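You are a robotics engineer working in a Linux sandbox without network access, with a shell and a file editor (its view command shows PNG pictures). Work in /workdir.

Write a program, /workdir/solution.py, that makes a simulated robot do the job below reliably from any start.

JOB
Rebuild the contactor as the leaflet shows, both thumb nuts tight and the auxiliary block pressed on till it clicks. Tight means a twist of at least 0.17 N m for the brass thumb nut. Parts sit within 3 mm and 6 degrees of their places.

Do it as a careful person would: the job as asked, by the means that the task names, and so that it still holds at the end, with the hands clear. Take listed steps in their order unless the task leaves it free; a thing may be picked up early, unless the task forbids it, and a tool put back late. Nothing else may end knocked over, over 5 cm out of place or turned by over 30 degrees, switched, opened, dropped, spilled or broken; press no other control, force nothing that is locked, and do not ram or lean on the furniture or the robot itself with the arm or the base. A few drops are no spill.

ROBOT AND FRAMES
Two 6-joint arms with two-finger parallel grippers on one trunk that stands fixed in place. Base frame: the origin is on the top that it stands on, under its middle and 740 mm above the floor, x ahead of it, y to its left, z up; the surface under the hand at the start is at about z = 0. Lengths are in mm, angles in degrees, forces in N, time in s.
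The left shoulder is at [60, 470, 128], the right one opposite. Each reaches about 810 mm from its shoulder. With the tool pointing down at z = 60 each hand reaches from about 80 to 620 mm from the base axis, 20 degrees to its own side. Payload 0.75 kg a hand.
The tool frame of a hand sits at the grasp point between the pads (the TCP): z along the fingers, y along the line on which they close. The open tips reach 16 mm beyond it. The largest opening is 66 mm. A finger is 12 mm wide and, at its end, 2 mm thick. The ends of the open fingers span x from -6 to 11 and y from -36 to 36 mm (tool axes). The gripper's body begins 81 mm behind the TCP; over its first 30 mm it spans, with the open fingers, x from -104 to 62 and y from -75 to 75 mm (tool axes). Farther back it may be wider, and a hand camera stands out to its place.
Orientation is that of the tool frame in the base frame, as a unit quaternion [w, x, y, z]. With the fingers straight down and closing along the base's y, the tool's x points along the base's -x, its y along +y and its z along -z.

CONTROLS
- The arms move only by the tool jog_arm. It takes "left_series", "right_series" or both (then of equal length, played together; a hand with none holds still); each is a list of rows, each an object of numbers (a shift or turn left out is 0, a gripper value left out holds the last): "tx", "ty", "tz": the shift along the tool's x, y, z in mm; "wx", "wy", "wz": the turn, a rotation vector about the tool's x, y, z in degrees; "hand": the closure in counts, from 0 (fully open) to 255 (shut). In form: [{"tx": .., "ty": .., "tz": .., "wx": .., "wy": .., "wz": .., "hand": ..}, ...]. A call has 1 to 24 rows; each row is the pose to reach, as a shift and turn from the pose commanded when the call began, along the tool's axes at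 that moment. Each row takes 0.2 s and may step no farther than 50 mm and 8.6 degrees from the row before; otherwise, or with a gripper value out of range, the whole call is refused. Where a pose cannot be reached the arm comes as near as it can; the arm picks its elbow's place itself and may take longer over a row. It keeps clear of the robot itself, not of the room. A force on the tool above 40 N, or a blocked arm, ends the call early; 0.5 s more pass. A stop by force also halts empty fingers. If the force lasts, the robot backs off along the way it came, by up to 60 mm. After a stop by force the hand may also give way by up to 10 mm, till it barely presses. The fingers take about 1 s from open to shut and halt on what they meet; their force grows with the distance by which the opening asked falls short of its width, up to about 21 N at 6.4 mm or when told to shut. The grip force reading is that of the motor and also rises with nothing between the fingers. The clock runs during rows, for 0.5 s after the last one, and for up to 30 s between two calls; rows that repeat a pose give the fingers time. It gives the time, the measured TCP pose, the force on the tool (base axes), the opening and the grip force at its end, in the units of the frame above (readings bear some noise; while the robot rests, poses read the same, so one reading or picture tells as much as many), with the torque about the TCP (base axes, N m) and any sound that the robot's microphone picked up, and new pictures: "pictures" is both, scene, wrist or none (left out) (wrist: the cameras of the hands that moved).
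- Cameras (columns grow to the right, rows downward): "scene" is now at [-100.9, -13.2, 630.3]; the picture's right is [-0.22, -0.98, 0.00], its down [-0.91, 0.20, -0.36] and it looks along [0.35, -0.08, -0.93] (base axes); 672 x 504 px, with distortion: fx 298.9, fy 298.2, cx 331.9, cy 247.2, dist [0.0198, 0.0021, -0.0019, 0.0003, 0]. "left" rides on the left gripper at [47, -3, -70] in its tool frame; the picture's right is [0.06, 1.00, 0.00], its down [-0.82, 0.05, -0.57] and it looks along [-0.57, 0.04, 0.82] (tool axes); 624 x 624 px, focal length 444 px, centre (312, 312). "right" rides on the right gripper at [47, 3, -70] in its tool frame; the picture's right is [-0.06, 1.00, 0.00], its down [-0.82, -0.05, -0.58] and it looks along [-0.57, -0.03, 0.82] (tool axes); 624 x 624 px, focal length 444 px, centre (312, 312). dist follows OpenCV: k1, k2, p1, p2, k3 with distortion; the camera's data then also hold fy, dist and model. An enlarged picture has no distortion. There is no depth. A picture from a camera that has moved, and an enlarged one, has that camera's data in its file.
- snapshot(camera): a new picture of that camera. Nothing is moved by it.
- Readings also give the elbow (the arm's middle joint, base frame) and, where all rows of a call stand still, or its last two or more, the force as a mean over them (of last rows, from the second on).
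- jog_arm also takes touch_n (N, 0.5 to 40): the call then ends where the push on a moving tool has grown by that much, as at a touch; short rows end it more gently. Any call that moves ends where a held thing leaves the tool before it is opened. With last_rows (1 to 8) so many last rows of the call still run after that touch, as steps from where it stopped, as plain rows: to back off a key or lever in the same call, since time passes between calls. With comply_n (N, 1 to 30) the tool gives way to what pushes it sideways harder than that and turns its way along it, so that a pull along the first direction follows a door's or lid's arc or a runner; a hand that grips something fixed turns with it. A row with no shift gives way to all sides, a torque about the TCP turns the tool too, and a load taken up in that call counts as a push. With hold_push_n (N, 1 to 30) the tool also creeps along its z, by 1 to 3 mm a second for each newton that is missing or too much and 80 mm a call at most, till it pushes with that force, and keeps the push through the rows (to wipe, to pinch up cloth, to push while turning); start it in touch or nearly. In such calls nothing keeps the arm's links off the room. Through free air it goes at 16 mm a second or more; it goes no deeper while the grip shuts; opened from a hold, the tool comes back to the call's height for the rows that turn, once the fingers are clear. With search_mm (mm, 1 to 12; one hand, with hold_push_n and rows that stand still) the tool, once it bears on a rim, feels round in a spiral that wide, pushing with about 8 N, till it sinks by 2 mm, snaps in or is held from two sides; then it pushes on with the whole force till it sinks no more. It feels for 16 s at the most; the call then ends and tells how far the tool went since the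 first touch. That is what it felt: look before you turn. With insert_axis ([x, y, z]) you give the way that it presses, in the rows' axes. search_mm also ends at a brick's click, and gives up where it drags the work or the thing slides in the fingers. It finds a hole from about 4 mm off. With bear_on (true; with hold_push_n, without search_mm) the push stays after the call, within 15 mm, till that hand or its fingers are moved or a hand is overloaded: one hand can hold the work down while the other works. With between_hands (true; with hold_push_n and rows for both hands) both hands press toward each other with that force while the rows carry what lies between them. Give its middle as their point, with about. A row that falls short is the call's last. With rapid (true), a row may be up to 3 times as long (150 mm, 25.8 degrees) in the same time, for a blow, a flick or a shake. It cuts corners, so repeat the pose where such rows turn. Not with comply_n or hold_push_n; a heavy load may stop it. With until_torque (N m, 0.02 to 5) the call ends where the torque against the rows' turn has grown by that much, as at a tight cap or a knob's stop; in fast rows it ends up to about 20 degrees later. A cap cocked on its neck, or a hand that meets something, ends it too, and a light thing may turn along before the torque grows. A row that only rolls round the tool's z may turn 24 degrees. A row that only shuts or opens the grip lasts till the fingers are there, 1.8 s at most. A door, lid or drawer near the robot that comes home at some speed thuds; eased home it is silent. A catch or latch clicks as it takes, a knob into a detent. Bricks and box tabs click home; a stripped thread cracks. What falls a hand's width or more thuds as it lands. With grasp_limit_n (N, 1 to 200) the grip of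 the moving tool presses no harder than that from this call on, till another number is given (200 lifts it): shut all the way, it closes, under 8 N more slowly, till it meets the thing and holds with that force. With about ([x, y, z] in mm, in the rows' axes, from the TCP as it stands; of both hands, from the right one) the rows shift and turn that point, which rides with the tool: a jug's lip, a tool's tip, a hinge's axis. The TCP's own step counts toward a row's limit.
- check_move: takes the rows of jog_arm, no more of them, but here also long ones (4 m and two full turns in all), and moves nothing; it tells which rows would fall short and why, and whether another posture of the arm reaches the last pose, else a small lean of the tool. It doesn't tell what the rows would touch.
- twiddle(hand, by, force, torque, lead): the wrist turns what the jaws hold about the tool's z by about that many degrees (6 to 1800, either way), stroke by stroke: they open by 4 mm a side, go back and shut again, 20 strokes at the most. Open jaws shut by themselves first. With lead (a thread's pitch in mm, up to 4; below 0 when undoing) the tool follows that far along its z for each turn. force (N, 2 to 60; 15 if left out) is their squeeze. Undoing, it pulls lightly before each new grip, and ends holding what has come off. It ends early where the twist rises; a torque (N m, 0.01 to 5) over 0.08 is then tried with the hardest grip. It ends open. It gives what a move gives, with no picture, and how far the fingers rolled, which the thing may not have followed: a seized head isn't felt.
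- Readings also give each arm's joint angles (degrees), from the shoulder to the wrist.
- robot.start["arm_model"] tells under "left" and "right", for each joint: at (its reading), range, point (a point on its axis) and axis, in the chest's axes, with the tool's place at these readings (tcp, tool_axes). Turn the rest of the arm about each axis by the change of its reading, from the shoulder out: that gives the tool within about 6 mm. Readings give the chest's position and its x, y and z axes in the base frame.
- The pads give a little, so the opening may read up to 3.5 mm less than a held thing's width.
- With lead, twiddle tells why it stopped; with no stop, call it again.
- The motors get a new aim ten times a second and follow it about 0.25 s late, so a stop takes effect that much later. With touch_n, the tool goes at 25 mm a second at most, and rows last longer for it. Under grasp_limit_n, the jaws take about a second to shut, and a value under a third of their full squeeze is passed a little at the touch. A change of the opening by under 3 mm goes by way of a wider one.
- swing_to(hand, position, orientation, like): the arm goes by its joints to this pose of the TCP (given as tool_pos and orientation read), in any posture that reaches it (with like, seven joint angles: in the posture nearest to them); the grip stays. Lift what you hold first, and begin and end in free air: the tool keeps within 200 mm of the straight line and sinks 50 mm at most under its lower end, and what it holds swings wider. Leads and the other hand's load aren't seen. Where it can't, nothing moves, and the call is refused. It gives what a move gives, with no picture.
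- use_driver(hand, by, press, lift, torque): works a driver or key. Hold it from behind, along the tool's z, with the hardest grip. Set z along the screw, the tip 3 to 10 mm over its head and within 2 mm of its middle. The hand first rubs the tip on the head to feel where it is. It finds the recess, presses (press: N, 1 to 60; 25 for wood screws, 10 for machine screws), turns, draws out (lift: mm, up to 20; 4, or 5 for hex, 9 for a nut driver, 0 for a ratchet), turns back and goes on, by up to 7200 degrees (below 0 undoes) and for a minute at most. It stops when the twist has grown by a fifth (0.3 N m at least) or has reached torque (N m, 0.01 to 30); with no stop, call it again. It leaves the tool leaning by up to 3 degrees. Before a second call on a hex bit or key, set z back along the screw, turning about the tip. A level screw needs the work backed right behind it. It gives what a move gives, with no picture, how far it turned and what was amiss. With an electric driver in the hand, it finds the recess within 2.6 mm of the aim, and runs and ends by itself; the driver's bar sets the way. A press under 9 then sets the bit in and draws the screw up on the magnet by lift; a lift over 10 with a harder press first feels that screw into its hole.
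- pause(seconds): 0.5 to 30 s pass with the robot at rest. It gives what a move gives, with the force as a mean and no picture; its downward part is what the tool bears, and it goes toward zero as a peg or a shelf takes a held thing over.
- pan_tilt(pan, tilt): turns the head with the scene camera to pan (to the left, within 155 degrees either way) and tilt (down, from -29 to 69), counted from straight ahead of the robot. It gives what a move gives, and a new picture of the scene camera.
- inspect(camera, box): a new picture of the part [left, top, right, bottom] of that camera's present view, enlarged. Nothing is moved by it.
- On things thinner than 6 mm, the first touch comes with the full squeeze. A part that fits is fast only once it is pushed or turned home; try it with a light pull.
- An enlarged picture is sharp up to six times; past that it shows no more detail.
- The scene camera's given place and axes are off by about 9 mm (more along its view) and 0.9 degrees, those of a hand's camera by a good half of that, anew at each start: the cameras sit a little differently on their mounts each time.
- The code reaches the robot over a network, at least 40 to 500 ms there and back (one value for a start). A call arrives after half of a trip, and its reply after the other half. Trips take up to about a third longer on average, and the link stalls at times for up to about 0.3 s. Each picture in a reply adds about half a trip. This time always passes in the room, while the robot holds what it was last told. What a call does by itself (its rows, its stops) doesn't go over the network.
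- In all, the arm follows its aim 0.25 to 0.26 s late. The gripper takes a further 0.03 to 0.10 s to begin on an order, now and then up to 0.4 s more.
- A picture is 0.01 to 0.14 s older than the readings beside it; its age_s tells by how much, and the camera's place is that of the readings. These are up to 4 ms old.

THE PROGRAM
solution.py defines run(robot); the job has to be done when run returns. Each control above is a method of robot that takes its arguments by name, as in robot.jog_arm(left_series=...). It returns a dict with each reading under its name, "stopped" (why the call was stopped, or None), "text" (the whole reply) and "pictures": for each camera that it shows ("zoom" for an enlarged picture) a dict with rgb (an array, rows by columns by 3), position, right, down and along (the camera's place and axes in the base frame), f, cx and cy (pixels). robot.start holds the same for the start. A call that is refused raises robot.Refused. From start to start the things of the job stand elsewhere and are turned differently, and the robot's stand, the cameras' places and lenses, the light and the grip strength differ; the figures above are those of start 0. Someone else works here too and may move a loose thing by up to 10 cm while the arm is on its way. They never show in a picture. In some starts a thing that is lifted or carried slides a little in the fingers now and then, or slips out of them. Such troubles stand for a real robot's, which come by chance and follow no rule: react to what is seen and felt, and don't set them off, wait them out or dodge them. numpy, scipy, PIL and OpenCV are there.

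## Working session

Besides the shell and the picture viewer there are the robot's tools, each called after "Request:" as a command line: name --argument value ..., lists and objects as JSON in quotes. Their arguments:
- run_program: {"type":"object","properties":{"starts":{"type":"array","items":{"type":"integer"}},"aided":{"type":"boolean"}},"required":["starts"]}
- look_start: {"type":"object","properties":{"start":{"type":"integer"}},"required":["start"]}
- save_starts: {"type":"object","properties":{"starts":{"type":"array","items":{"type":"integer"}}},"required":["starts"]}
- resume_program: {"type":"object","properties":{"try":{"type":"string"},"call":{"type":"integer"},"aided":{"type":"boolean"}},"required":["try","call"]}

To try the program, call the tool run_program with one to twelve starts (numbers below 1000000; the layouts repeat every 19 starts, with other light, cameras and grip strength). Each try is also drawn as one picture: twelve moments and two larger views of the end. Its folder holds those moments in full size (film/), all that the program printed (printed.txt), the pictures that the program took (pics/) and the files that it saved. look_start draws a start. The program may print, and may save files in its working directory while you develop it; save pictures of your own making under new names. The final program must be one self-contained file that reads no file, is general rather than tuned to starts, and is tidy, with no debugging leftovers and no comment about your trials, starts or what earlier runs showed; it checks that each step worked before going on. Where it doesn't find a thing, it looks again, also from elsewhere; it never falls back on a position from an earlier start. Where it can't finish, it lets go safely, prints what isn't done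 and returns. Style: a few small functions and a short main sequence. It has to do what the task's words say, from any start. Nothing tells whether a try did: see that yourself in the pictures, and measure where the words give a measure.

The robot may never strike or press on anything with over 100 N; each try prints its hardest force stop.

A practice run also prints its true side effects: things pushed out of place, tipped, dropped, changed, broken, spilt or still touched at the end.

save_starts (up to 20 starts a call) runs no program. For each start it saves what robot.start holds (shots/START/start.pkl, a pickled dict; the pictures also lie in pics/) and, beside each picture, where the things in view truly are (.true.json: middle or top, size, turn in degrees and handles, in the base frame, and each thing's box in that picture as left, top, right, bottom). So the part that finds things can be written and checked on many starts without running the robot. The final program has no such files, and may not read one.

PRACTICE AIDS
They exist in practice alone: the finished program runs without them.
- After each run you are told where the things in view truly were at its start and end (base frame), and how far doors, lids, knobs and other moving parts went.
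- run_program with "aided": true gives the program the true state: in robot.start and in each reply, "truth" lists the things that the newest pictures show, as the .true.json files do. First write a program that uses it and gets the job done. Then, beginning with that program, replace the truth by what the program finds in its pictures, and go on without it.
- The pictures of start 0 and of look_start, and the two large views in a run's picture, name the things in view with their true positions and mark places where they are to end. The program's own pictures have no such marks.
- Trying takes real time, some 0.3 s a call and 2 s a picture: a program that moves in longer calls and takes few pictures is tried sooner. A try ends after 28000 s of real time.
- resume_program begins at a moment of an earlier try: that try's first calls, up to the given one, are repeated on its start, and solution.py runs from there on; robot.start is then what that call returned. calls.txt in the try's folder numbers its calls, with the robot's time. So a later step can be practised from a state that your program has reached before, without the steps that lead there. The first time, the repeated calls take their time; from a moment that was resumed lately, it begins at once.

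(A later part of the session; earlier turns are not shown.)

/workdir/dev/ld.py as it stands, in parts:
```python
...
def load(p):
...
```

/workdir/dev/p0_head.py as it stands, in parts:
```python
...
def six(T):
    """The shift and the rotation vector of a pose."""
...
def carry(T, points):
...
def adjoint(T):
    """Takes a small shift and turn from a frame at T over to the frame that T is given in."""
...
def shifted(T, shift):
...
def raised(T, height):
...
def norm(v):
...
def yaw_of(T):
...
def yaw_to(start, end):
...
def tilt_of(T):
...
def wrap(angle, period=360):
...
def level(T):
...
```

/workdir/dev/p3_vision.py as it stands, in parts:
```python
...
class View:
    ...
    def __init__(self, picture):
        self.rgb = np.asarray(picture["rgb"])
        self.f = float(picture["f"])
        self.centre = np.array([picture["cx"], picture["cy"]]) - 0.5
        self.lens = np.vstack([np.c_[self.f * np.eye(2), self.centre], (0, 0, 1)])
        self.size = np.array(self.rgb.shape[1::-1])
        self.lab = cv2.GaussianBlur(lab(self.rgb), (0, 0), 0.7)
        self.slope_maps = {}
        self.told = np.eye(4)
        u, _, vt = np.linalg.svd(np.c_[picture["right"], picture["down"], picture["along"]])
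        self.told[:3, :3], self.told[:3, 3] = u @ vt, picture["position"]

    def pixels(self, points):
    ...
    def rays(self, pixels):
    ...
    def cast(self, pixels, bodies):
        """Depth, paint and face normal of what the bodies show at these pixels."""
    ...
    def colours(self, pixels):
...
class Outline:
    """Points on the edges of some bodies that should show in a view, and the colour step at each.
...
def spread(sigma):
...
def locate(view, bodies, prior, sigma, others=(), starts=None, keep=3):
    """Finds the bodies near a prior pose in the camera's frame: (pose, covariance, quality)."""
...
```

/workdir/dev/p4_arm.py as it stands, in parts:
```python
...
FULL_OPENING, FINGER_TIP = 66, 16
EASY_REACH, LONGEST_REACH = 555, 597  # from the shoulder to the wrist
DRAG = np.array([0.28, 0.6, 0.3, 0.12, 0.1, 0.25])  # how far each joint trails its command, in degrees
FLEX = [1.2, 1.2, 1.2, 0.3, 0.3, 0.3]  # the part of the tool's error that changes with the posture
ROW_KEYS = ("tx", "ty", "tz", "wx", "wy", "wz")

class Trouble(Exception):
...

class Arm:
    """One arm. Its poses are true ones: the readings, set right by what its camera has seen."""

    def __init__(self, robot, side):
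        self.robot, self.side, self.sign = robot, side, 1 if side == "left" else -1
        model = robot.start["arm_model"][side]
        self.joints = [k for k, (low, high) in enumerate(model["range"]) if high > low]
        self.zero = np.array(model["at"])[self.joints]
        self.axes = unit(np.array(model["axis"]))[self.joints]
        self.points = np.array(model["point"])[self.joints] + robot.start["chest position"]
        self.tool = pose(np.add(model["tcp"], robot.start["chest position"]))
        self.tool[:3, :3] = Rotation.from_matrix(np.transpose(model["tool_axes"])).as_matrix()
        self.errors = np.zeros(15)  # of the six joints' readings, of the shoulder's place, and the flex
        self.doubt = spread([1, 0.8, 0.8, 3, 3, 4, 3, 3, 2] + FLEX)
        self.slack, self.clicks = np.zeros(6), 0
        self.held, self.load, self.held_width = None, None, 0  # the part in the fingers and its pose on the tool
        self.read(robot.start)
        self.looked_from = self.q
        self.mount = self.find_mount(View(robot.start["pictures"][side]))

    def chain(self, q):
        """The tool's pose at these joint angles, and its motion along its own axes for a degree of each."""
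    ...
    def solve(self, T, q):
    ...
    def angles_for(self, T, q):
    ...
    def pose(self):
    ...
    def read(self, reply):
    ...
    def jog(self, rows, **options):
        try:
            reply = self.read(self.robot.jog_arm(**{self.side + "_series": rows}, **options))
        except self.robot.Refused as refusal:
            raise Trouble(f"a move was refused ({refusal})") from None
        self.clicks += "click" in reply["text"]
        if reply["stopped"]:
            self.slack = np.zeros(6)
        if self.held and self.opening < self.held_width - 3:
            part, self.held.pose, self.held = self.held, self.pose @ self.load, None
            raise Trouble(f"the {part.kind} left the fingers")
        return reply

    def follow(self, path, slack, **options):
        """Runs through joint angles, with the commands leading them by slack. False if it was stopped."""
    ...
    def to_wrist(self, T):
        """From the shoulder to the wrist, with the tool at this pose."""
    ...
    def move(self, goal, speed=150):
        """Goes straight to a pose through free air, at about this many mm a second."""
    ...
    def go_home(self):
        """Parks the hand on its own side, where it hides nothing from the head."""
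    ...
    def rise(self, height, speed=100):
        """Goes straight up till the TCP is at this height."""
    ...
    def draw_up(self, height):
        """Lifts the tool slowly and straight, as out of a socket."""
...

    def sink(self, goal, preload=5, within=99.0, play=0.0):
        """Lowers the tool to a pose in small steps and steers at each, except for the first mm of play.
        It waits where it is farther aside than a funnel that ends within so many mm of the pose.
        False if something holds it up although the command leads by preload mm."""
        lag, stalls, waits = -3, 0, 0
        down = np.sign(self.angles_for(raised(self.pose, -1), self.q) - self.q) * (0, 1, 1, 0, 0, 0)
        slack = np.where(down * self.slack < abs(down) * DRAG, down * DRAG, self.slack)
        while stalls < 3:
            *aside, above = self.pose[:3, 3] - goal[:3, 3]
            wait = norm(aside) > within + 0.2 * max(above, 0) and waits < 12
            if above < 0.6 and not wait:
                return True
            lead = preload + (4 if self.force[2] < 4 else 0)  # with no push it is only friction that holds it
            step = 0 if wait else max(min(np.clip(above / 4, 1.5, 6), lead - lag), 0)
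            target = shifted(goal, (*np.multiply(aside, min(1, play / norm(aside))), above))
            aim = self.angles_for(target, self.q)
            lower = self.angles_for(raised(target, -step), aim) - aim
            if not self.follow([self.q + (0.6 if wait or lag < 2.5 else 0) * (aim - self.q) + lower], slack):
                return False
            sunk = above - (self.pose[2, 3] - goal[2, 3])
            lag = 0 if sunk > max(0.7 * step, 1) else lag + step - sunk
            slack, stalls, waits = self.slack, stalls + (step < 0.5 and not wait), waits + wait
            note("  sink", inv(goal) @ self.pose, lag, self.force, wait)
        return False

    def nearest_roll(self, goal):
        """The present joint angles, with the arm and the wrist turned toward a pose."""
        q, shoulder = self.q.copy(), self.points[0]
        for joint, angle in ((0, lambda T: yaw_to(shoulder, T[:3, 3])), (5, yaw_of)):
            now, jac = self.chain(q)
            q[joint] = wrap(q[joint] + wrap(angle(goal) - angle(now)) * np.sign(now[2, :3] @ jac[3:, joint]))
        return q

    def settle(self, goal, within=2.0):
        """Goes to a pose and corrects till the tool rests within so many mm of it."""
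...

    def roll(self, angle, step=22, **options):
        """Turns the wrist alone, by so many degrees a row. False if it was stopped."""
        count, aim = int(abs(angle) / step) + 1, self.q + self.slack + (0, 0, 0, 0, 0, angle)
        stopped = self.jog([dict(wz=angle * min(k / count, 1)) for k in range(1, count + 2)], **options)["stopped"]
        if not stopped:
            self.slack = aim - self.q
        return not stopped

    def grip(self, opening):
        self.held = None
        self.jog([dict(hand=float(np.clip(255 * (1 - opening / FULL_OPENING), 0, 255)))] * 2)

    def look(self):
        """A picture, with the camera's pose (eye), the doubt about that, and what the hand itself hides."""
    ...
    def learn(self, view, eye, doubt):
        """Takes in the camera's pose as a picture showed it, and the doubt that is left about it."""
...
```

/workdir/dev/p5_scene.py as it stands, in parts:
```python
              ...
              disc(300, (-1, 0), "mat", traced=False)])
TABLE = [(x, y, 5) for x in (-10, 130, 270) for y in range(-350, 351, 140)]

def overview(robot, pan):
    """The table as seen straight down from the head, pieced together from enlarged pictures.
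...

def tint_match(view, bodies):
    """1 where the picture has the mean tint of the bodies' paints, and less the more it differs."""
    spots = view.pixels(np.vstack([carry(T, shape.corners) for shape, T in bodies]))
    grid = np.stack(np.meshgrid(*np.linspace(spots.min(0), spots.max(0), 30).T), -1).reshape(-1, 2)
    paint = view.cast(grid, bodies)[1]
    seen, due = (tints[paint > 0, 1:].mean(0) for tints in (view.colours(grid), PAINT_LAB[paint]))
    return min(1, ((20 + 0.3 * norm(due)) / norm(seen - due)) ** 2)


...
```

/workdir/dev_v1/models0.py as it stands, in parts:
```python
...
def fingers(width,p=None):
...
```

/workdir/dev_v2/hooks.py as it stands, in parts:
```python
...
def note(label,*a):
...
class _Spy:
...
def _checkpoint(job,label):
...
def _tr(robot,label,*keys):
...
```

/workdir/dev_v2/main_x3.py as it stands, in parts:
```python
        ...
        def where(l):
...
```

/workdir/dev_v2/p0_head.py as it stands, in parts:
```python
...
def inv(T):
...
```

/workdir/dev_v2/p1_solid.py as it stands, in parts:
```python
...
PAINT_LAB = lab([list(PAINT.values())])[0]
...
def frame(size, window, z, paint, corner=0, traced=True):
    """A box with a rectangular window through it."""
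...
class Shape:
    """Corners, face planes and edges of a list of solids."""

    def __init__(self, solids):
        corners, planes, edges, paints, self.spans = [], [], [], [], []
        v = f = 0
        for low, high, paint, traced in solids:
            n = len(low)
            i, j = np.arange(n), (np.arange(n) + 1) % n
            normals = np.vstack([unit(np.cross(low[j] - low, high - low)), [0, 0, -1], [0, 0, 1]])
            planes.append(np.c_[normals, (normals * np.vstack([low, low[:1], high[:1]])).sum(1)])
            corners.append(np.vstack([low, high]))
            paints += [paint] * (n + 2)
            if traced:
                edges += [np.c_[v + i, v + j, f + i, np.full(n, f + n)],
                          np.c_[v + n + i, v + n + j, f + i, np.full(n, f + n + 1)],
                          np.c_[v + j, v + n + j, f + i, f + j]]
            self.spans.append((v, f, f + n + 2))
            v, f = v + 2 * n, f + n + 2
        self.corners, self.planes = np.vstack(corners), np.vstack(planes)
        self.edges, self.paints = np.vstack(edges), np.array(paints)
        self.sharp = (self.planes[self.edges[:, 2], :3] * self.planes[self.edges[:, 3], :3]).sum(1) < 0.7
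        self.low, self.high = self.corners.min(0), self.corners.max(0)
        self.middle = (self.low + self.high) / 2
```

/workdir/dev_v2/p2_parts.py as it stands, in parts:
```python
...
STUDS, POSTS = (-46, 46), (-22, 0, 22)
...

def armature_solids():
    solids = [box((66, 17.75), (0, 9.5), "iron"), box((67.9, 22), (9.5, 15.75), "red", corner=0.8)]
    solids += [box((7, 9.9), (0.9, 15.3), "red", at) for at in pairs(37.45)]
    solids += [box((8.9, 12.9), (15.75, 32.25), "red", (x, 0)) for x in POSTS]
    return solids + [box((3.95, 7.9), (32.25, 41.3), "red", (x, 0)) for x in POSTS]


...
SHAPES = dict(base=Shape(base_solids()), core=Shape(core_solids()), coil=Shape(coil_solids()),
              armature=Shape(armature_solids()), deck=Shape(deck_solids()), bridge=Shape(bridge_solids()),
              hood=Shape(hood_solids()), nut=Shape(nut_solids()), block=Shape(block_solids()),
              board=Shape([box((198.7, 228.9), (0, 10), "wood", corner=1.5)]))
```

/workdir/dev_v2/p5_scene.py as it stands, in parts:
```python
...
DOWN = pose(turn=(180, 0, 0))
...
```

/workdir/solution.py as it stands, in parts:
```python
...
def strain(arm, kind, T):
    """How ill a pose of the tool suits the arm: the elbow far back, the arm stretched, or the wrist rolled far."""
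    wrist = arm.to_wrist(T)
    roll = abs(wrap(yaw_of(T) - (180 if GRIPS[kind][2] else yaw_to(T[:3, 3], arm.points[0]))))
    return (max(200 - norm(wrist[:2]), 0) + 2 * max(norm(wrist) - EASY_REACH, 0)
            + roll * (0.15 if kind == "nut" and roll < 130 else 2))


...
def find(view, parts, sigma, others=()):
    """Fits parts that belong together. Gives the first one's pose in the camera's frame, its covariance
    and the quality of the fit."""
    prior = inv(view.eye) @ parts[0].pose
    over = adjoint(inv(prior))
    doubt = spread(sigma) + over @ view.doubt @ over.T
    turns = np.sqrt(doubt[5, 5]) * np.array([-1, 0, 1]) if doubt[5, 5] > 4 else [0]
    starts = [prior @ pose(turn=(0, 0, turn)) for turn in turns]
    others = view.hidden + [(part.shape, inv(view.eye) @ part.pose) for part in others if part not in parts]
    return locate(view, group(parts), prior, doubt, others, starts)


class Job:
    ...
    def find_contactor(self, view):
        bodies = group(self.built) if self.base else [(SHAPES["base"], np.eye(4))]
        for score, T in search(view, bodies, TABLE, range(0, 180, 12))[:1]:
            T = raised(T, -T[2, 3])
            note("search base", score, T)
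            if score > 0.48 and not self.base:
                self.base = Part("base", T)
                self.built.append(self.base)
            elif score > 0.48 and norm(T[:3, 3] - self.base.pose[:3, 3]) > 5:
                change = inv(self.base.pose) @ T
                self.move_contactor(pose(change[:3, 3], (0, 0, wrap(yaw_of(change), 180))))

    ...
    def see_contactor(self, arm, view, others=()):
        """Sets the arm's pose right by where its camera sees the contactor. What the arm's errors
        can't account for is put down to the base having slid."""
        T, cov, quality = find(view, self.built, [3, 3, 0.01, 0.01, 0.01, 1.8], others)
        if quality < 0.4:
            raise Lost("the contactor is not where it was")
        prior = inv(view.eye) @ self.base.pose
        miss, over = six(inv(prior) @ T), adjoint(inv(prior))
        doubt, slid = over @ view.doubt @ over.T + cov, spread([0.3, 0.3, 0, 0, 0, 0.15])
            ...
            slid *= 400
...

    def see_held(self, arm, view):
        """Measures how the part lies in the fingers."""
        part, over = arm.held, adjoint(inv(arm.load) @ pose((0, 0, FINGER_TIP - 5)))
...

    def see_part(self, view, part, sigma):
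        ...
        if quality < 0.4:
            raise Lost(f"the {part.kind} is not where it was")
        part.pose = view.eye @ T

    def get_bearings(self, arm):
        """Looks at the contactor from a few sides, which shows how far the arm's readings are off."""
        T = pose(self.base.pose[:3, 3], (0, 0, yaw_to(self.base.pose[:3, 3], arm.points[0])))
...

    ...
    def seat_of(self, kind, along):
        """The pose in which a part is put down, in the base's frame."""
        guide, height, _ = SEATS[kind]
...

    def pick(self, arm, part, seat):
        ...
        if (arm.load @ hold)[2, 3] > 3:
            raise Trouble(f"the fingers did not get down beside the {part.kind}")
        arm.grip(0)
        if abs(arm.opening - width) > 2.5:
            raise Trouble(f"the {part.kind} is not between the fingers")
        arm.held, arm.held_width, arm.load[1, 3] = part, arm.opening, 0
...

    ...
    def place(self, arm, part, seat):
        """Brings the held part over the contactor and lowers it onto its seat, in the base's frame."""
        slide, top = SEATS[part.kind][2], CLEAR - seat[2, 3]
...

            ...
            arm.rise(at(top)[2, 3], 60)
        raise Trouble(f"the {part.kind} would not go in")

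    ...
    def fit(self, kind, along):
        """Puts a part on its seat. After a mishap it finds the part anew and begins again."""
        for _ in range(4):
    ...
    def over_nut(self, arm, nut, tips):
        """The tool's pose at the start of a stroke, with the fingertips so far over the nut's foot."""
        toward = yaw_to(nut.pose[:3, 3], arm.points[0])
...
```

View /tmp/m.png

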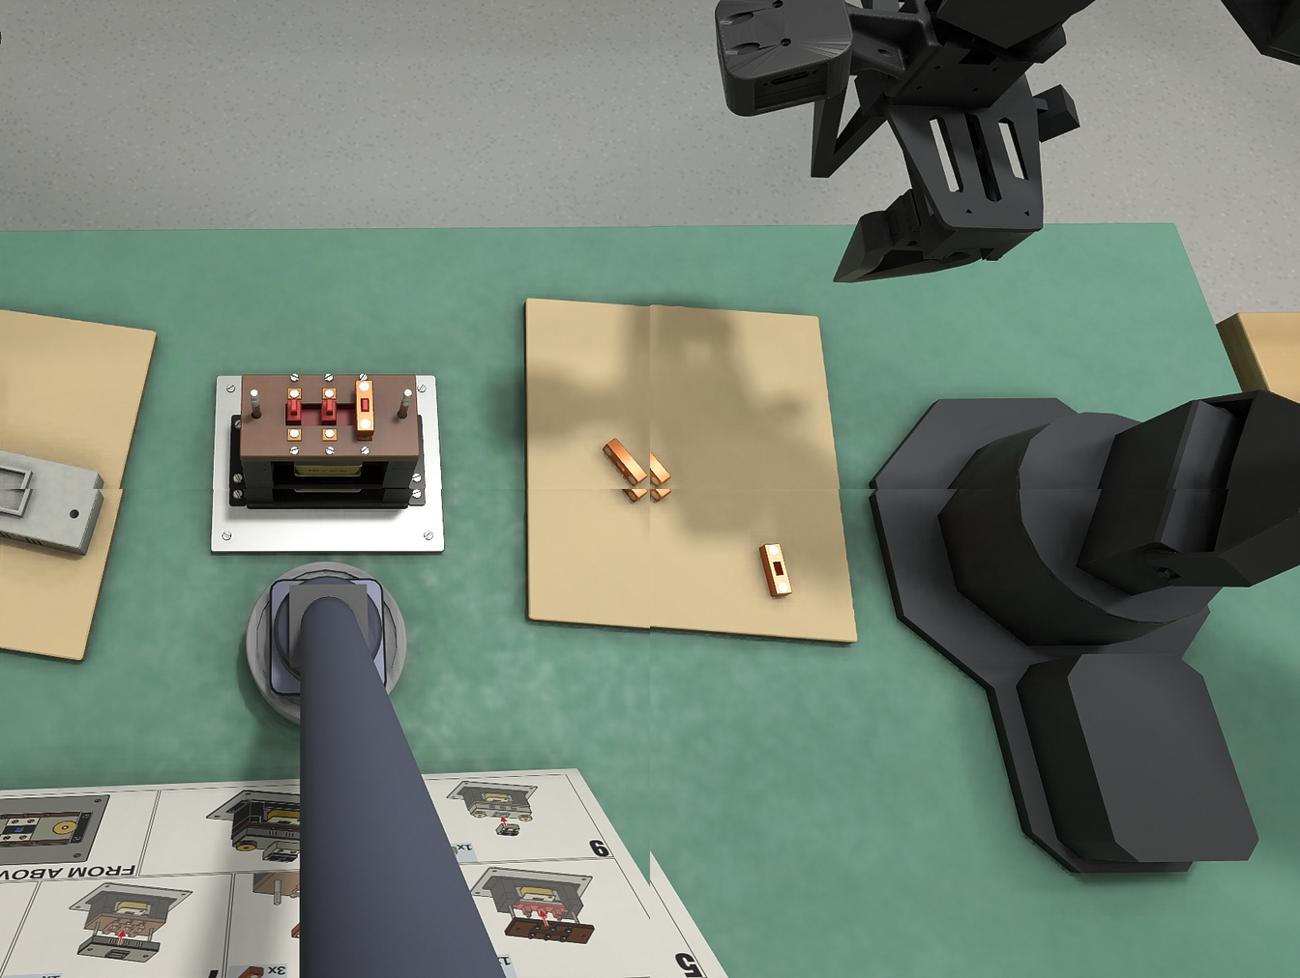

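```bash
cd /workdir; rm -rf dev_v3; cp -r dev dev_v3; python3 - <<'E'
p='dev/p1_solid.py'; s=open(p).read()
s=s.replace('''    """Corners, face planes and edges of a list of solids."""

    def __init__(self, solids):
        corners, planes, edges, paints, self.spans = [], [], [], [], []
''','''    """Corners, face planes and edges of a list of solids, put at a pose."""

    def __init__(self, solids, T=np.eye(4)):
        corners, planes, edges, paints, self.spans, self.solids = [], [], [], [], [], solids
''')
s=s.replace('''            planes.append(np.c_[normals, (normals * np.vstack([low, low[:1], high[:1]])).sum(1)])
            corners.append(np.vstack([low, high]))
''','''            normals, low, high = normals @ T[:3, :3].T, carry(T, low), carry(T, high)
            planes.append(np.c_[normals, (normals * np.vstack([low, low[:1], high[:1]])).sum(1)])
            corners.append(np.vstack([low, high]))
''')
s=s.replace('''        self.middle = (self.low + self.high) / 2

''','''        self.middle = (self.low + self.high) / 2

    def tipped(self, yaw, tip):
        """The same shape, turned by yaw and tipped about y, lying on the level over the origin."""
        T = pose(turn=(0, tip, 0)) @ pose(turn=(0, 0, yaw))
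        turned = Shape(self.solids, T)
        return Shape(self.solids, shifted(T, -np.r_[turned.middle[:2], turned.low[2]]))
''')
open(p,'w').write(s)

p='dev/p4_arm.py'; s=open(p).read()
a=s.index("    def sink("); b=s.index("    def nearest_roll(")
s=s[:a]+'''    def sink(self, goal, push=5, within=99.0, play=0.0, patience=1):
        """Lowers the tool to a pose in small steps and steers at each, except for the first mm of play.
        It waits where it is farther aside than a funnel that ends within so many mm of the pose.
        False if something holds it up against a push of so many N for as many steps as it has patience."""
        down = np.sign(self.angles_for(raised(self.pose, -1), self.q) - self.q) * (0, 1, 1, 0, 0, 0)
        slack = np.where(down * self.slack < abs(down) * DRAG, down * DRAG, self.slack)
        lag, stalls, waits, height = -3, 0, 0, None
        while True:
            *aside, above = self.pose[:3, 3] - goal[:3, 3]
            touching, wait = self.force[2] > push, norm(aside) > within + 0.2 * max(above, 0) and waits < 10
            if above < 0.6 and not wait:
                return True
            stalls += height is not None and (touching or lag > 10)
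            if stalls >= patience:
                return False
            step = 0 if wait or touching else np.clip(above / 3.5, 1.5, 8)
            height = height if wait and height is not None else max(above, 0)
            target = shifted(goal, (*np.multiply(aside, min(1, play / norm(aside))), height))
            aim = self.angles_for(target, self.q)
            lower = self.angles_for(raised(target, -step), aim) - aim
            if not self.follow([self.q + (0 if touching else 0.6) * (aim - self.q) + lower], slack):
                return False
            sunk = above - (self.pose[2, 3] - goal[2, 3])
            lag = 0 if sunk > max(0.7 * step, 1) else lag + step - sunk
            slack, waits, height = self.slack, waits + wait, height if wait else max(above - sunk, 0)
            note("  sink", inv(goal) @ self.pose, lag, self.force, wait)

    def relax(self):
        self.follow([self.q], np.zeros(6))

'''+s[b:]
a=s.index("    def roll("); b=s.index("    def grip(")
s=s[:a]+'''    def roll(self, angle, step, opening, **options):
        """Sets the fingers, then turns the wrist alone by so many degrees a row. Gives the angle turned."""
        count, start, aim = int(abs(angle) / step) + 1, self.q[5], self.q + self.slack
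        rows = [dict(wz=angle * min(k / count, 1), hand=closure(opening)) for k in range(count + 2)]
        if not self.jog(rows, **options)["stopped"]:
            self.slack = aim + (0, 0, 0, 0, 0, angle * self.roll_sign) - self.q
        return (self.q[5] - start) * self.roll_sign

'''+s[b:]
s=s.replace('''self.jog([dict(hand=float(np.clip(255 * (1 - opening / FULL_OPENING), 0, 255)))] * 2)''','''self.jog([dict(hand=closure(opening))] * 2)''')
s=s.replace('''class Arm:
''','''def closure(opening):
    return float(np.clip(255 * (1 - opening / FULL_OPENING), 0, 255))


class Arm:
''')
s=s.replace('''        self.looked_from = self.q
''','''        self.looked_from, self.roll_sign = self.q, np.sign(self.chain(self.q)[1][5, 5])
''',1)
s=s.replace('''self.clicks += "click" in reply["text"]''','''self.clicks += "click" in reply["text"] or "snap" in reply["text"]''')
open(p,'w').write(s)

p='dev/p5_scene.py'; s=open(p).read()
a=s.index("def tint_match(")
s=s[:a]+'''def tint_match(view, bodies, others):
    """1 where the picture has the mean tint of the bodies' paints, less the more it differs,
    and 0 where other bodies stand in front of them or in their place."""
    spots = view.pixels(np.vstack([carry(T, shape.corners) for shape, T in bodies]))
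    grid = np.stack(np.meshgrid(*np.linspace(spots.min(0), spots.max(0), 30).T), -1).reshape(-1, 2)
    depth, paint, _ = view.cast(grid, bodies)
    if np.mean((view.cast(grid, others)[0] < depth + 3)[paint > 0]) > 0.4:
        return 0
    seen, due = (tints[paint > 0, 1:].mean(0) for tints in (view.colours(grid), PAINT_LAB[paint]))
    return min(1, ((20 + 0.3 * norm(due)) / norm(seen - due)) ** 2)


def distinct(hits, count):
    """The best few of some (score, pose), without those that lie near a better one."""
    kept = []
    for hit in sorted(hits, key=lambda hit: -hit[0]):
        if len(kept) < count and all(norm(hit[1][:2, 3] - other[1][:2, 3]) > 15 for other in kept):
            kept.append(hit)
    return kept


def search(view, bodies, places, turns, others=()):
    """Where some bodies show that stand on the level around these places: (score, pose), best first."""
    size, seen, hits, found = norm(bodies[0][0].high - bodies[0][0].low), inv(view.eye), [], []
    for T in [pose(place, (0, 0, turn)) for place in places for turn in turns]:
        spot, eye = (seen @ T)[:3, 3], view.eye[:3, 3]
        outline = Outline(view, bodies, seen @ T, view.hidden, step=view.f / spot[2] * (2 + size / 18))
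        for score, shift in outline.slide(view, seen @ T, 104, 3 + (size > 60)):
            ray = view.eye[:3, :3] @ view.rays(view.pixels(spot[None]) + shift)[0]
            hits.append((score, pose(eye + ray * (T[2, 3] - eye[2]) / ray[2], (0, 0, yaw_of(T)))))
    for _, T in distinct(hits, 6):
        starts = [seen @ T @ pose(turn=(0, 0, turn)) for turn in (0, -6, 6, -12, 12, 84, 90, 96)[:len(turns)]]
        T, _, quality = locate(view, bodies, seen @ T, [6, 6, 6, 0.7, 0.7, 5], view.hidden, starts)
        if quality > 0.3:
            tint = tint_match(view, [(shape, T @ at) for shape, at in bodies], others)
            found.append((quality * tint, level(view.eye @ T)))
    return distinct(found, 6)
'''
open(p,'w').write(s)
p='dev/p3_vision.py'; s=open(p).read()
s=s.replace("        self.slope_maps = {}\n","        self.slope_maps, self.hidden = {}, []\n")
open(p,'w').write(s)
E
cat > dev/p6_job.py <<'E'


# ---------------------------------------------------------------- the job

# How a part is held: the fingertips' height over its foot (below 0: till they touch the board),
# its width between the pads, and the hand's turn against it.
GRIPS = dict(base=(0, 0, 0), core=(17, 13.9, 90), coil=(8, 48, 0), armature=(20, 12.9, 0), deck=(-1.5, 55.6, 0),
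             bridge=(-1.5, 33.9, 0), hood=(5, 43, 0), nut=(7.5, 23, 0), block=(10, 41.4, 0))
# Where it is put: the part that guides it, the height of its foot, how far it slides on, and the push in N.
SEATS = dict(core=("base", 13, 6.5, 10), coil=("core", 25, 24, 10), armature=("base", 53, 16.5, 10),
             deck=("base", 70, 43, 10), bridge=("armature", 85.6, 8.7, 6), hood=("base", 80, 33, 10),
             nut=("base", 107.3, 5.7, 5), block=("hood", 102.2, 5.5, 14))
STEPS = ([("core", 0), ("coil", 0), ("armature", 0), ("deck", 0)] + [("bridge", x) for x in POSTS] + [("hood", 0)]
         + [("nut", x) for x in STUDS] + [("block", 0)])
SMALL = ("bridge", "nut", "block")
UPRIGHT = (0, 0)
LIES = [UPRIGHT, (0, -90), (0, 180), (90, -90)]  # the ways in which a part may lie, as its turn and its tip
CLEAR = 128  # a height above the studs
NUT_SEAT, NUT_PITCH, TIGHT, STROKE = 102.2, 0.8, 0.17, 190
TRIES = [(0, 0), (0, 0), (1.2, 0), (-1.2, 0), (0, 1.2), (0, -1.2)]


class Part:
    def __init__(self, kind, T, lie=UPRIGHT):
        self.kind, self.pose, self.lie, self.shape = kind, T, lie, SHAPES[kind]
        self.tips, self.width, self.turn = GRIPS[kind]
        self.round = kind == "nut" and lie[1] != -90
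        if lie != UPRIGHT:
            self.shape = self.shape.tipped(*lie)
            self.tips, self.width, self.turn = self.shape.middle[2] - 7, 2 * self.shape.high[1], 0

    def hold(self, lean=0):
        """The pose, in the part's frame, of a tool that holds it."""
        tips = pose((0, 0, self.tips + 5 * abs(np.sin(np.radians(lean)))), (0, 0, self.turn)) @ DOWN
        return tips @ pose(turn=(0, lean, 0)) @ pose((-2.5, 0, -FINGER_TIP))

    def flips(self):
        """The turns about its axis after which it is held or seated just as well."""
        return [pose(turn=(0, 0, turn)) for turn in range(0, 360, 10 if self.round else 180)]


def strain(arm, part, T):
    """How ill a pose of the tool suits the arm: the elbow far back, the arm stretched, or the wrist rolled far."""
    wrist = arm.to_wrist(T)
    roll = abs(wrap(yaw_of(T) - (180 if part.turn else yaw_to(T[:3, 3], arm.points[0]))))
    return (max(200 - norm(wrist[:2]), 0) + 2 * max(norm(wrist) - EASY_REACH, 0)
            + roll * (0.15 if part.round and roll < 130 else 2))


def group(parts):
    return [(part.shape, inv(parts[0].pose) @ part.pose) for part in parts]


def bodies_in(view, parts):
    return [(part.shape, inv(view.eye) @ part.pose) for part in parts]


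def find(view, parts, sigma, others=()):
    """Fits parts that belong together. Gives the first one's pose in the camera's frame, its covariance
    and the quality of the fit."""
    prior = inv(view.eye) @ parts[0].pose
    over = adjoint(inv(prior))
    doubt = spread(sigma) + over @ view.doubt @ over.T
    turns = np.sqrt(doubt[5, 5]) * np.array([-1, 0, 1]) if doubt[5, 5] > 4 else [0]
    starts = [prior @ pose(turn=(0, 0, turn)) for turn in turns]
    others = view.hidden + bodies_in(view, [part for part in others if part not in parts])
    return locate(view, group(parts), prior, doubt, others, starts)


class Job:
    def __init__(self, robot):
        self.robot = robot
        self.arms = [Arm(robot, side) for side in ("left", "right")]
        self.base, self.built, self.loose = None, [], []

    # Seeing

    def survey(self):
        """Finds the contactor's base and all loose parts from the head, with the arms out of the way."""
        for arm in self.arms:
            arm.move(shifted(arm.pose, (220 - arm.pose[0, 3], 0, max(240 - arm.pose[2, 3], 0))))
            arm.go_home()
        wanted = ["base"] + [kind for kind, _ in STEPS]
        for pan in PANS:
            view = overview(self.robot, pan)
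            for kind in dict.fromkeys(wanted):
                hits = search(view, [(SHAPES[kind], np.eye(4))], TABLE, [0] if kind == "nut" else range(0, 180, 12),
                              bodies_in(view, self.loose))
                note("search", kind, [(round(float(score), 2), six(T)[[0, 1, 2, 5]]) for score, T in hits[:4]])
                for _, T in [hit for hit in hits if hit[0] > 0.48][:wanted.count(kind)]:
                    self.loose.append(Part(kind, T))
                    wanted.remove(kind)
            if not wanted:
                break
        else:
            raise Trouble(f"not found: {', '.join(wanted)}")
        self.base = next(part for part in self.loose if part.kind == "base")
        self.base.pose[2, 3] = 0
        self.loose.remove(self.base)
        self.built.append(self.base)
        for arm in self.arms:
            large = [part.pose[:3, 3] for part in self.loose
                     if part.kind not in SMALL and self.nearest_arm(part.pose) is arm]
            middle = np.mean(large or [(100, 200 * arm.sign, 0)], 0)
            arm.bench = pose((*middle[:2], 10), (0, 0, yaw_to(middle, arm.points[0]) + 90 * arm.sign))

    def find_contactor(self, view):
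        for score, T in search(view, group(self.built), TABLE, range(0, 180, 12))[:1]:
            note("search base", score, T)
            change = inv(self.base.pose) @ T
            change = pose((*change[:2, 3], 0), (0, 0, wrap(yaw_of(change), 180)))
            if score > 0.48 and norm(six(change)) > 6:
                self.move_contactor(change)

    def move_contactor(self, change):
        change = self.base.pose @ change @ inv(self.base.pose)
        for part in self.built:
            part.pose = change @ part.pose

    def see_contactor(self, arm, view, others=()):
        """Sets the arm's pose right by where its camera sees the contactor. What the arm's errors
        can't account for is put down to the base having slid."""
        T, cov, quality = find(view, self.built, [3, 3, 0.01, 0.01, 0.01, 1.8], others)
        if quality < 0.4:
            raise Trouble("the contactor is not where it was")
        prior = inv(view.eye) @ self.base.pose
        miss, over = six(inv(prior) @ T), adjoint(inv(prior))
        doubt, slid = over @ view.doubt @ over.T + cov, spread([0.3, 0.3, 0, 0, 0, 0.15])
        note("chi", miss @ np.linalg.solve(doubt + slid, miss))
        if miss @ np.linalg.solve(doubt + slid, miss) > 25:
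            slid *= 400
        slide = slid @ np.linalg.solve(doubt + slid, miss)
        self.move_contactor(pose(slide[:3], slide[3:]))
        arm.learn(view, self.base.pose @ inv(T), adjoint(T) @ cov @ adjoint(T).T)

    def see_held(self, arm, view):
        """Measures how the part lies in the fingers."""
        part, over = arm.held, adjoint(inv(arm.load) @ pose((0, 0, FINGER_TIP - 5)))
        doubt = over @ spread([1.5, 1, 2.5, 1.5, 3, 1.5]) @ over.T
        fits = [locate(view, [(part.shape, np.eye(4))], inv(arm.mount) @ arm.load, doubt * scale, view.hidden)
                for scale in (1, 8)]
        T, _, quality = fits[int(fits[1][2] > fits[0][2] + 0.05)]
        if quality > 0.25:
            arm.load = arm.mount @ T
        part.pose = arm.pose @ arm.load
        note("load", arm.opening, arm.load @ arm.hold)

    def see_part(self, view, part, sigma):
        T, _, quality = find(view, [part], sigma, self.built + self.loose)
        if quality < 0.4:
            raise Trouble(f"the {part.kind} is not where it was")
        part.pose = view.eye @ T

    def get_bearings(self, arm):
        """Looks at the contactor from a few sides, which shows how far the arm's readings are off."""
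        T = pose(self.base.pose[:3, 3], (0, 0, yaw_to(self.base.pose[:3, 3], arm.points[0])))
        for shift, turn in (((55, 0, 185), 0), ((30, 40, 165), 25), ((30, -40, 150), -25)):
            arm.move(T @ pose(shift, (0, 0, turn)) @ DOWN)
            self.see_contactor(arm, arm.look())
        arm.go_home()
        note("errors", arm.errors)

    # Picking and placing

    def nearest_arm(self, T):
        return min(self.arms, key=lambda arm: norm(arm.points[0, :2] - T[:2, 3]))

    def seat_of(self, kind, along):
        """The pose in which a part is put down, in the base's frame."""
        guide, height, *_ = SEATS[kind]
        guide = inv(self.base.pose) @ next(part.pose for part in self.built if part.kind == guide)
        return level(guide) @ pose((along * np.sign(guide[0, 0]), 0, height - guide[2, 3]))

    def crowding(self, T):
        """How deep the hand's body would be in the room that the contactor and the head's mast take."""
        body = carry(T, HAND_BODY)
        near = carry(inv(self.base.pose), body)
        return max(0, ((75, 48, CLEAR) - np.c_[abs(near[:, :2]), near[:, 2]]).min(1).max(), 45 - norm(body[:, :2]).min())

    def best_hold(self, arm, part, seat=None):
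        """The hold that suits the arm best, both at the part and over the seat that it is meant for."""
        def cost(lean, flip):
            hold, over = flip @ part.hold(lean), [part.pose] if seat is None else [self.base.pose @ seat]
            over = [raised(over[0], CLEAR - over[0][2, 3]) @ other @ hold for other in part.flips()]
            return (abs(lean) + strain(arm, part, part.pose @ hold) + 20 * self.crowding(part.pose @ hold)
                    + min(strain(arm, part, T) for T in over[::len(over) // 8 + 1]))
        leans = [0] if part.turn else range(-15, 21, 5)
        lean, flip = min([(lean, flip) for lean in leans for flip in part.flips()], key=lambda way: cost(*way))
        note("lean", lean)
        return flip @ part.hold(lean)

    def travel(self, arm, goal):
        """Goes to a pose, and over the top of the contactor if that is near the way."""
        way = np.linspace(arm.pose[:2, 3], goal[:2, 3], 20)
        if norm(way - self.base.pose[:2, 3]).min() < 120:
            arm.rise(CLEAR + 40)
            if goal[2, 3] < CLEAR + 30:
                arm.move(raised(goal, CLEAR + 40 - goal[2, 3]))
        arm.move(goal)

    def pick(self, arm, part, hold):
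        arm.hold = hold
        self.travel(arm, raised(part.pose @ hold, 55))
        self.see_part(arm.look(), part, [5, 5, 5, 0.2, 0.2, 2.5])
        arm.settle(raised(part.pose @ hold, part.shape.high[2] - part.tips + 12))
        self.see_part(arm.look(), part, [0.5, 0.5, 0.5, 0.2, 0.2, 1])
        arm.grip(part.width + 12)
        if not arm.sink(part.pose @ hold):
            arm.relax()
        arm.load, arm.picked_at = inv(arm.pose) @ part.pose, part.pose
        note("grip", arm.load @ hold, arm.force)
        if (arm.load @ hold)[2, 3] > 5:
            raise Trouble(f"the fingers did not get down beside the {part.kind}")
        arm.grip(0)
        if abs(arm.opening - part.width) > 2.5:
            raise Trouble(f"the {part.kind} is not between the fingers")
        arm.held, arm.held_width, arm.load[1, 3] = part, arm.opening, 0
        arm.draw_up(12)
        arm.move(raised(arm.pose, 38), 60)
        self.see_held(arm, arm.look())

    def put_down(self, arm, spot, tipped=np.eye(4)):
        """Lowers the held part onto a free spot of a board till it touches, and lets go."""
        part, goal = arm.held, spot @ tipped @ inv(arm.load)
        self.travel(arm, raised(goal, 22))
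        arm.sink(raised(goal, -15))
        arm.relax()
        part.pose = spot
        self.let_go(arm, 60)

    def let_go(self, arm, height=CLEAR + 25):
        arm.grip(max(arm.opening, arm.held_width) + 10)
        arm.move(raised(arm.pose, 25), 40)
        arm.rise(height, 80)
        arm.grip(FULL_OPENING)

    def check_aim(self, arm, contactor=True):
        view = arm.look()
        self.see_held(arm, view)
        if contactor:
            self.see_contactor(arm, view, [arm.held])
        arm.held.pose = arm.pose @ arm.load

    def place(self, arm, part, seat):
        """Brings the held part over the contactor and lowers it onto its seat, in the base's frame."""
        (*_, slide, push), top = SEATS[part.kind], CLEAR - seat[2, 3]
        blind = part.kind in ("deck", "hood")  # they hide the contactor from the camera when right over it
        seat = min([seat @ flip for flip in part.flips()],
                   key=lambda way: strain(arm, part, raised(self.base.pose @ way @ inv(arm.load), top)))

        def at(height, aside=(0, 0)):
            return self.base.pose @ seat @ pose((*aside, height)) @ inv(arm.load)

        self.travel(arm, shifted(at(top + 5), (0, 150 * arm.sign, 0)))
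        for aside in TRIES:
            lookouts = [at(top, (0, y)) for y in ((-55, 55) if blind else (0,))]
            arm.settle(min(lookouts, key=lambda T: norm(arm.to_wrist(T))))
            self.check_aim(arm)
            if blind:
                arm.settle(at(top))
            elif top > slide + 20:
                arm.sink(at(slide + 12))
                self.check_aim(arm)
            arm.sink(at(slide + 4, aside), within=0.6)
            if arm.sink(at(slide - 3.5, aside), push, play=0.3, patience=3):
                arm.sink(at(-3, aside), push, play=1, patience=2)
            self.check_aim(arm, not blind)
            note("seen", inv(self.base.pose @ seat) @ part.pose)
            if (inv(self.base.pose @ seat) @ part.pose)[2, 3] < min(slide - 2.5, 5):
                return
            arm.draw_up(12)
            arm.rise(at(top)[2, 3], 60)
        raise Trouble(f"the {part.kind} would not go in")

    def is_seated(self, arm, part, seat):
        """Looks at the seat. A part that shows on or close to it is taken to be there."""
        trial = Part(part.kind, self.base.pose @ seat)
        view = arm.look()
        self.see_contactor(arm, view, [trial])
        T, _, quality = find(view, [trial], [1, 1, 2, 1, 1, 1], self.built)
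        miss = inv(self.base.pose @ seat) @ view.eye @ T
        note("seated", quality, miss)
        if quality < 0.45 or norm(miss[:2, 3]) > 3 or miss[2, 3] > 3.5 or tilt_of(miss) > 6:
            return False
        part.pose = self.base.pose @ seat @ level(raised(miss, -miss[2, 3]))
        return True

    def fit(self, kind, along):
        """Puts a part on its seat. After a mishap it finds the part anew and begins again."""
        part = next(part for part in self.loose if part.kind == kind)
        arm = self.nearest_arm(part.pose)
        seat = self.seat_of(kind, along)
        self.pick(arm, part, self.best_hold(arm, part, seat))
        self.place(arm, part, seat)
        self.let_go(arm)
        if not self.is_seated(arm, part, seat):
            raise Trouble(f"the {kind} is not on its seat")
        self.loose.remove(part)
        self.built.append(part)
        arm.go_home()
        return part

    # Setting a fallen part upright

    def turn_over(self, arm, part):
        """Takes a part that has tipped over to the bench and gives it a quarter turn toward upright."""
        self.pick(arm, part, self.best_hold(arm, part))
        flips = part.flips() if part.lie[1] == 180 else [np.eye(4)]
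        flip = max(flips, key=lambda flip: (flip @ inv(arm.load))[0, 0])
        self.put_down(arm, arm.bench @ flip)
        part.pose = arm.bench
        self.pick(arm, part, part.hold(33))
        self.put_down(arm, level(arm.picked_at), part.hold(-47) @ arm.load)

    # Tightening

    def over_nut(self, arm, nut, tips):
        """The tool's pose at the start of a stroke, with the fingertips so far over the nut's foot."""
        yaw = yaw_to(nut.pose[:3, 3], arm.points[0]) + 65 * arm.sign + STROKE / 2
        return pose(nut.pose[:3, 3], (0, 0, yaw)) @ pose((-0.3, 0, tips + FINGER_TIP)) @ DOWN

    def see_nut(self, arm, nut):
        """Gives the height of the nut's foot."""
        view = arm.look()
        self.see_contactor(arm, view)
        self.see_part(view, nut, [0.5, 0.5, 1, 0.1, 0.1, 0.01])
        nut.pose = level(nut.pose)
        note("nut", inv(self.base.pose) @ nut.pose, inv(self.over_nut(arm, nut, 5)) @ arm.pose, arm.slack)
        return nut.pose[2, 3]

    def straddle(self, arm, nut):
        """Brings the open fingers around the nut's head, close enough to its axis to turn it."""
        for _ in range(5):
            miss = (inv(arm.pose) @ self.over_nut(arm, nut, 5))[:3, 3]
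            if abs(miss[0]) < 1.3 and abs(miss[1]) < 2 and abs(miss[2]) < 2.5:
                return
            if miss[2] < -1:
                arm.draw_up(4 - miss[2])
            arm.sink(self.over_nut(arm, nut, 5), within=0.8)
            self.see_nut(arm, nut)

    def wrench(self, arm):
        """Turns the gripped nut in small steps till the pads slip. Gives the twists that it took."""
        start, twists = arm.q[5], []
        for _ in range(10):
            arm.roll(5, 3, 0)
            twists.append(-arm.twist)
            note("wrench", arm.q[5] - start, arm.slack[5], arm.twist, arm.opening, arm.force)
        _tr(self.robot, "wrenched", "nut", "base")
        arm.roll((start - arm.q[5]) * arm.roll_sign, 22, 36)
        return twists

    def tighten(self, nut):
        """Runs a nut down its stud, stroke by stroke, and tightens it."""
        arm, idle = self.nearest_arm(nut.pose), []
        arm.grip(36)
        arm.move(shifted(self.over_nut(arm, nut, 40), (0, 120 * arm.sign, 0)))
        arm.settle(self.over_nut(arm, nut, 30))
        self.see_nut(arm, nut)
        for stroke in range(30):
            self.straddle(arm, nut)
            turned = arm.roll(STROKE, 10, 0, until_torque=0.12)
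            note("rolled", turned, arm.twist, arm.opening, arm.force)
            free = turned > STROKE - 4 and abs(arm.twist) < 0.16
            idle += [-arm.twist] * int(free)
            arm.roll(-turned, 22, 36)
            if free and stroke % 3 < 2:
                nut.pose = raised(nut.pose, -NUT_PITCH * turned / 360)
            elif self.see_nut(arm, nut) < NUT_SEAT + 1 and not free:
                _tr(self.robot, "stop", "nut", "base")
                self.straddle(arm, nut)
                twist = np.sort(self.wrench(arm))[-3:].mean() - np.mean(idle or 0.08)
                note("twist", twist, idle)
                if twist >= TIGHT:
                    break
        else:
            raise Trouble("a nut did not get tight")
        self.let_go(arm)
        _tr(self.robot, "done", "nut", "base")
        arm.go_home()
E
python3 - <<'E'
p='/workdir/dev/p5_scene.py'; s=open(p).read()
s=s.replace("TABLE = [","PANS = (0, 20, -20)\nTABLE = [")
open(p,'w').write(s)
p='/workdir/dev/p4_arm.py'; s=open(p).read()
s=s.replace('ROW_KEYS =','HAND_BODY = [(-104, 0, -81), (-60, 0, -81), (62, 0, -70), (0, -75, -81), (0, 75, -81)]  # its outermost points\nROW_KEYS =')
open(p,'w').write(s)
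E
cat > dev/main_exp.py <<'E'
def _truth(robot,kind,near):
    r=robot.snapshot(camera='scene')
    t=min([t for t in r['truth'] if kind in t['name']],key=lambda t:norm(np.array(t['centre'][:2])-near[:2,3]))
    note('TRUE',t); return t
def _photos(job,arm,label):
    """views of what lies on the bench"""
    out=[]
    for turn,h in ((0,55),(70,75)):
        job.travel(arm,arm.bench@pose((0,0,h+16),(0,0,-turn*arm.sign))@DOWN)
        v=arm.look(); out.append(dict(rgb=v.rgb,f=v.f,centre=v.centre,eye=v.eye,doubt=v.doubt,opening=arm.opening,mount=arm.mount))
    _pk.dump(dict(views=out,bench=arm.bench,others=[(p.kind,p.pose) for p in job.loose+job.built]),open('lie_%s.pkl'%label,'wb'))
def _cycle(job,kind):
    """tips a part through all its lies with the true lie known by counting"""
    part=next(p for p in job.loose if p.kind==kind); arm=job.nearest_arm(part.pose)
    job.pick(arm,part,job.best_hold(arm,part))
    job.put_down(arm,arm.bench@max(part.flips(),key=lambda f:(f@inv(arm.load))[0,0])); part.pose=arm.bench
    _photos(job,arm,kind+'0'); _truth(job.robot,kind,arm.bench)
    for k,lie in enumerate([(0,90),(0,180),(0,-90),(0,0)]):
        note('== tipping to',lie)
        job.pick(arm,part,part.hold(33))
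        job.put_down(arm,level(arm.picked_at),part.hold(-47)@arm.load)
        _photos(job,arm,kind+str(k+1)); t=_truth(job.robot,kind,arm.bench)
        if k<3:
            arm.go_home(); v=overview(job.robot,0); _pk.dump(dict(rgb=v.rgb,eye=v.eye),open('over_%s%d.pkl'%(kind,k+1),'wb'))
        job.loose.remove(part); part=Part(kind,pose((*t['centre'][:2],10),(0,0,yaw_of(arm.bench))),lie); job.loose.insert(0,part)
        part.round=False
        if kind=='nut' and lie==(0,0): part.round=True
    _checkpoint(job,'cycled')
def run(robot):
    robot=_Spy(robot)
    try:
        job=Job(robot); job.survey()
        for arm in job.arms: job.get_bearings(arm)
        _checkpoint(job,'bearings')
        by=job.base.pose[1,3]
        if abs(by-60)<6: steps=[('core',0),('coil',0),('armature',0),'bridge',('deck',0),('bridge',0)]
        elif abs(by+48)<6: steps=[('deck',0),('hood',0),'nut',('nut',46)]
        elif abs(by-38)<6: steps=[('deck',0),('hood',0),('nut',46),('nut',-46),('block',0)]
        else: steps=[('deck',0),('hood',0),('nut',-46),('nut',46),('block',0)]
        for step in steps:
            note('=====',step,'%.0f'%_time.process_time())
            if isinstance(step,str): _cycle(job,step); continue
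            part=job.fit(*step)
            if step[0]=='nut': job.tighten(part)
            _checkpoint(job,step[0])
    except Trouble as e:
        note('TROUBLE',str(e))
    finally:
        _pk.dump(_LOG,open('log.pkl','wb'))
        print(' '*2500)
E
./build.sh dev/main_exp.py; python3 - <<'E'
import pickle,json,glob
for s in range(19):
    try: t=json.load(open(glob.glob('/workdir/shots/%d/pics/*scene.true.json'%s)[0]))
    except Exception as e: print(s,e); continue
    t=t if isinstance(t,list) else t.get('things',t)
    print(s,[(x['centre'][:2],x['yaw']) for x in t if 'base' in x['name']],end='; ')
E
```

```text
0 [([181.0, -48.0], -88.0)]; 1 [([142.0, -1.0], -71.0)]; 2 [([155.0, 38.0], -117.0)]; 3 [([158.0, 60.0], -75.0)]; 4 [([126.0, -4.0], 90.0)]; 5 [([198.0, 31.0], -70.0)]; 6 [([131.0, 0.0], 84.0)]; 7 [([149.0, 7.0], -78.0)]; 8 [([150.0, 15.0], -76.0)]; 9 [([168.0, 44.0], -80.0)]; 10 [([134.0, -46.0], -84.0)]; 11 [([193.0, 61.0], -85.0)]; 12 [([151.0, 51.0], -116.0)]; 13 [([165.0, 46.0], -78.0)]; 14 [([200.0, 38.0], -98.0)]; 15 [([203.0, 46.0], -107.0)]; 16 [([140.0, 44.0], -86.0)]; 17 [([159.0, 58.0], -75.0)]; 18 [([164.0, -40.0], -96.0)]; 
```

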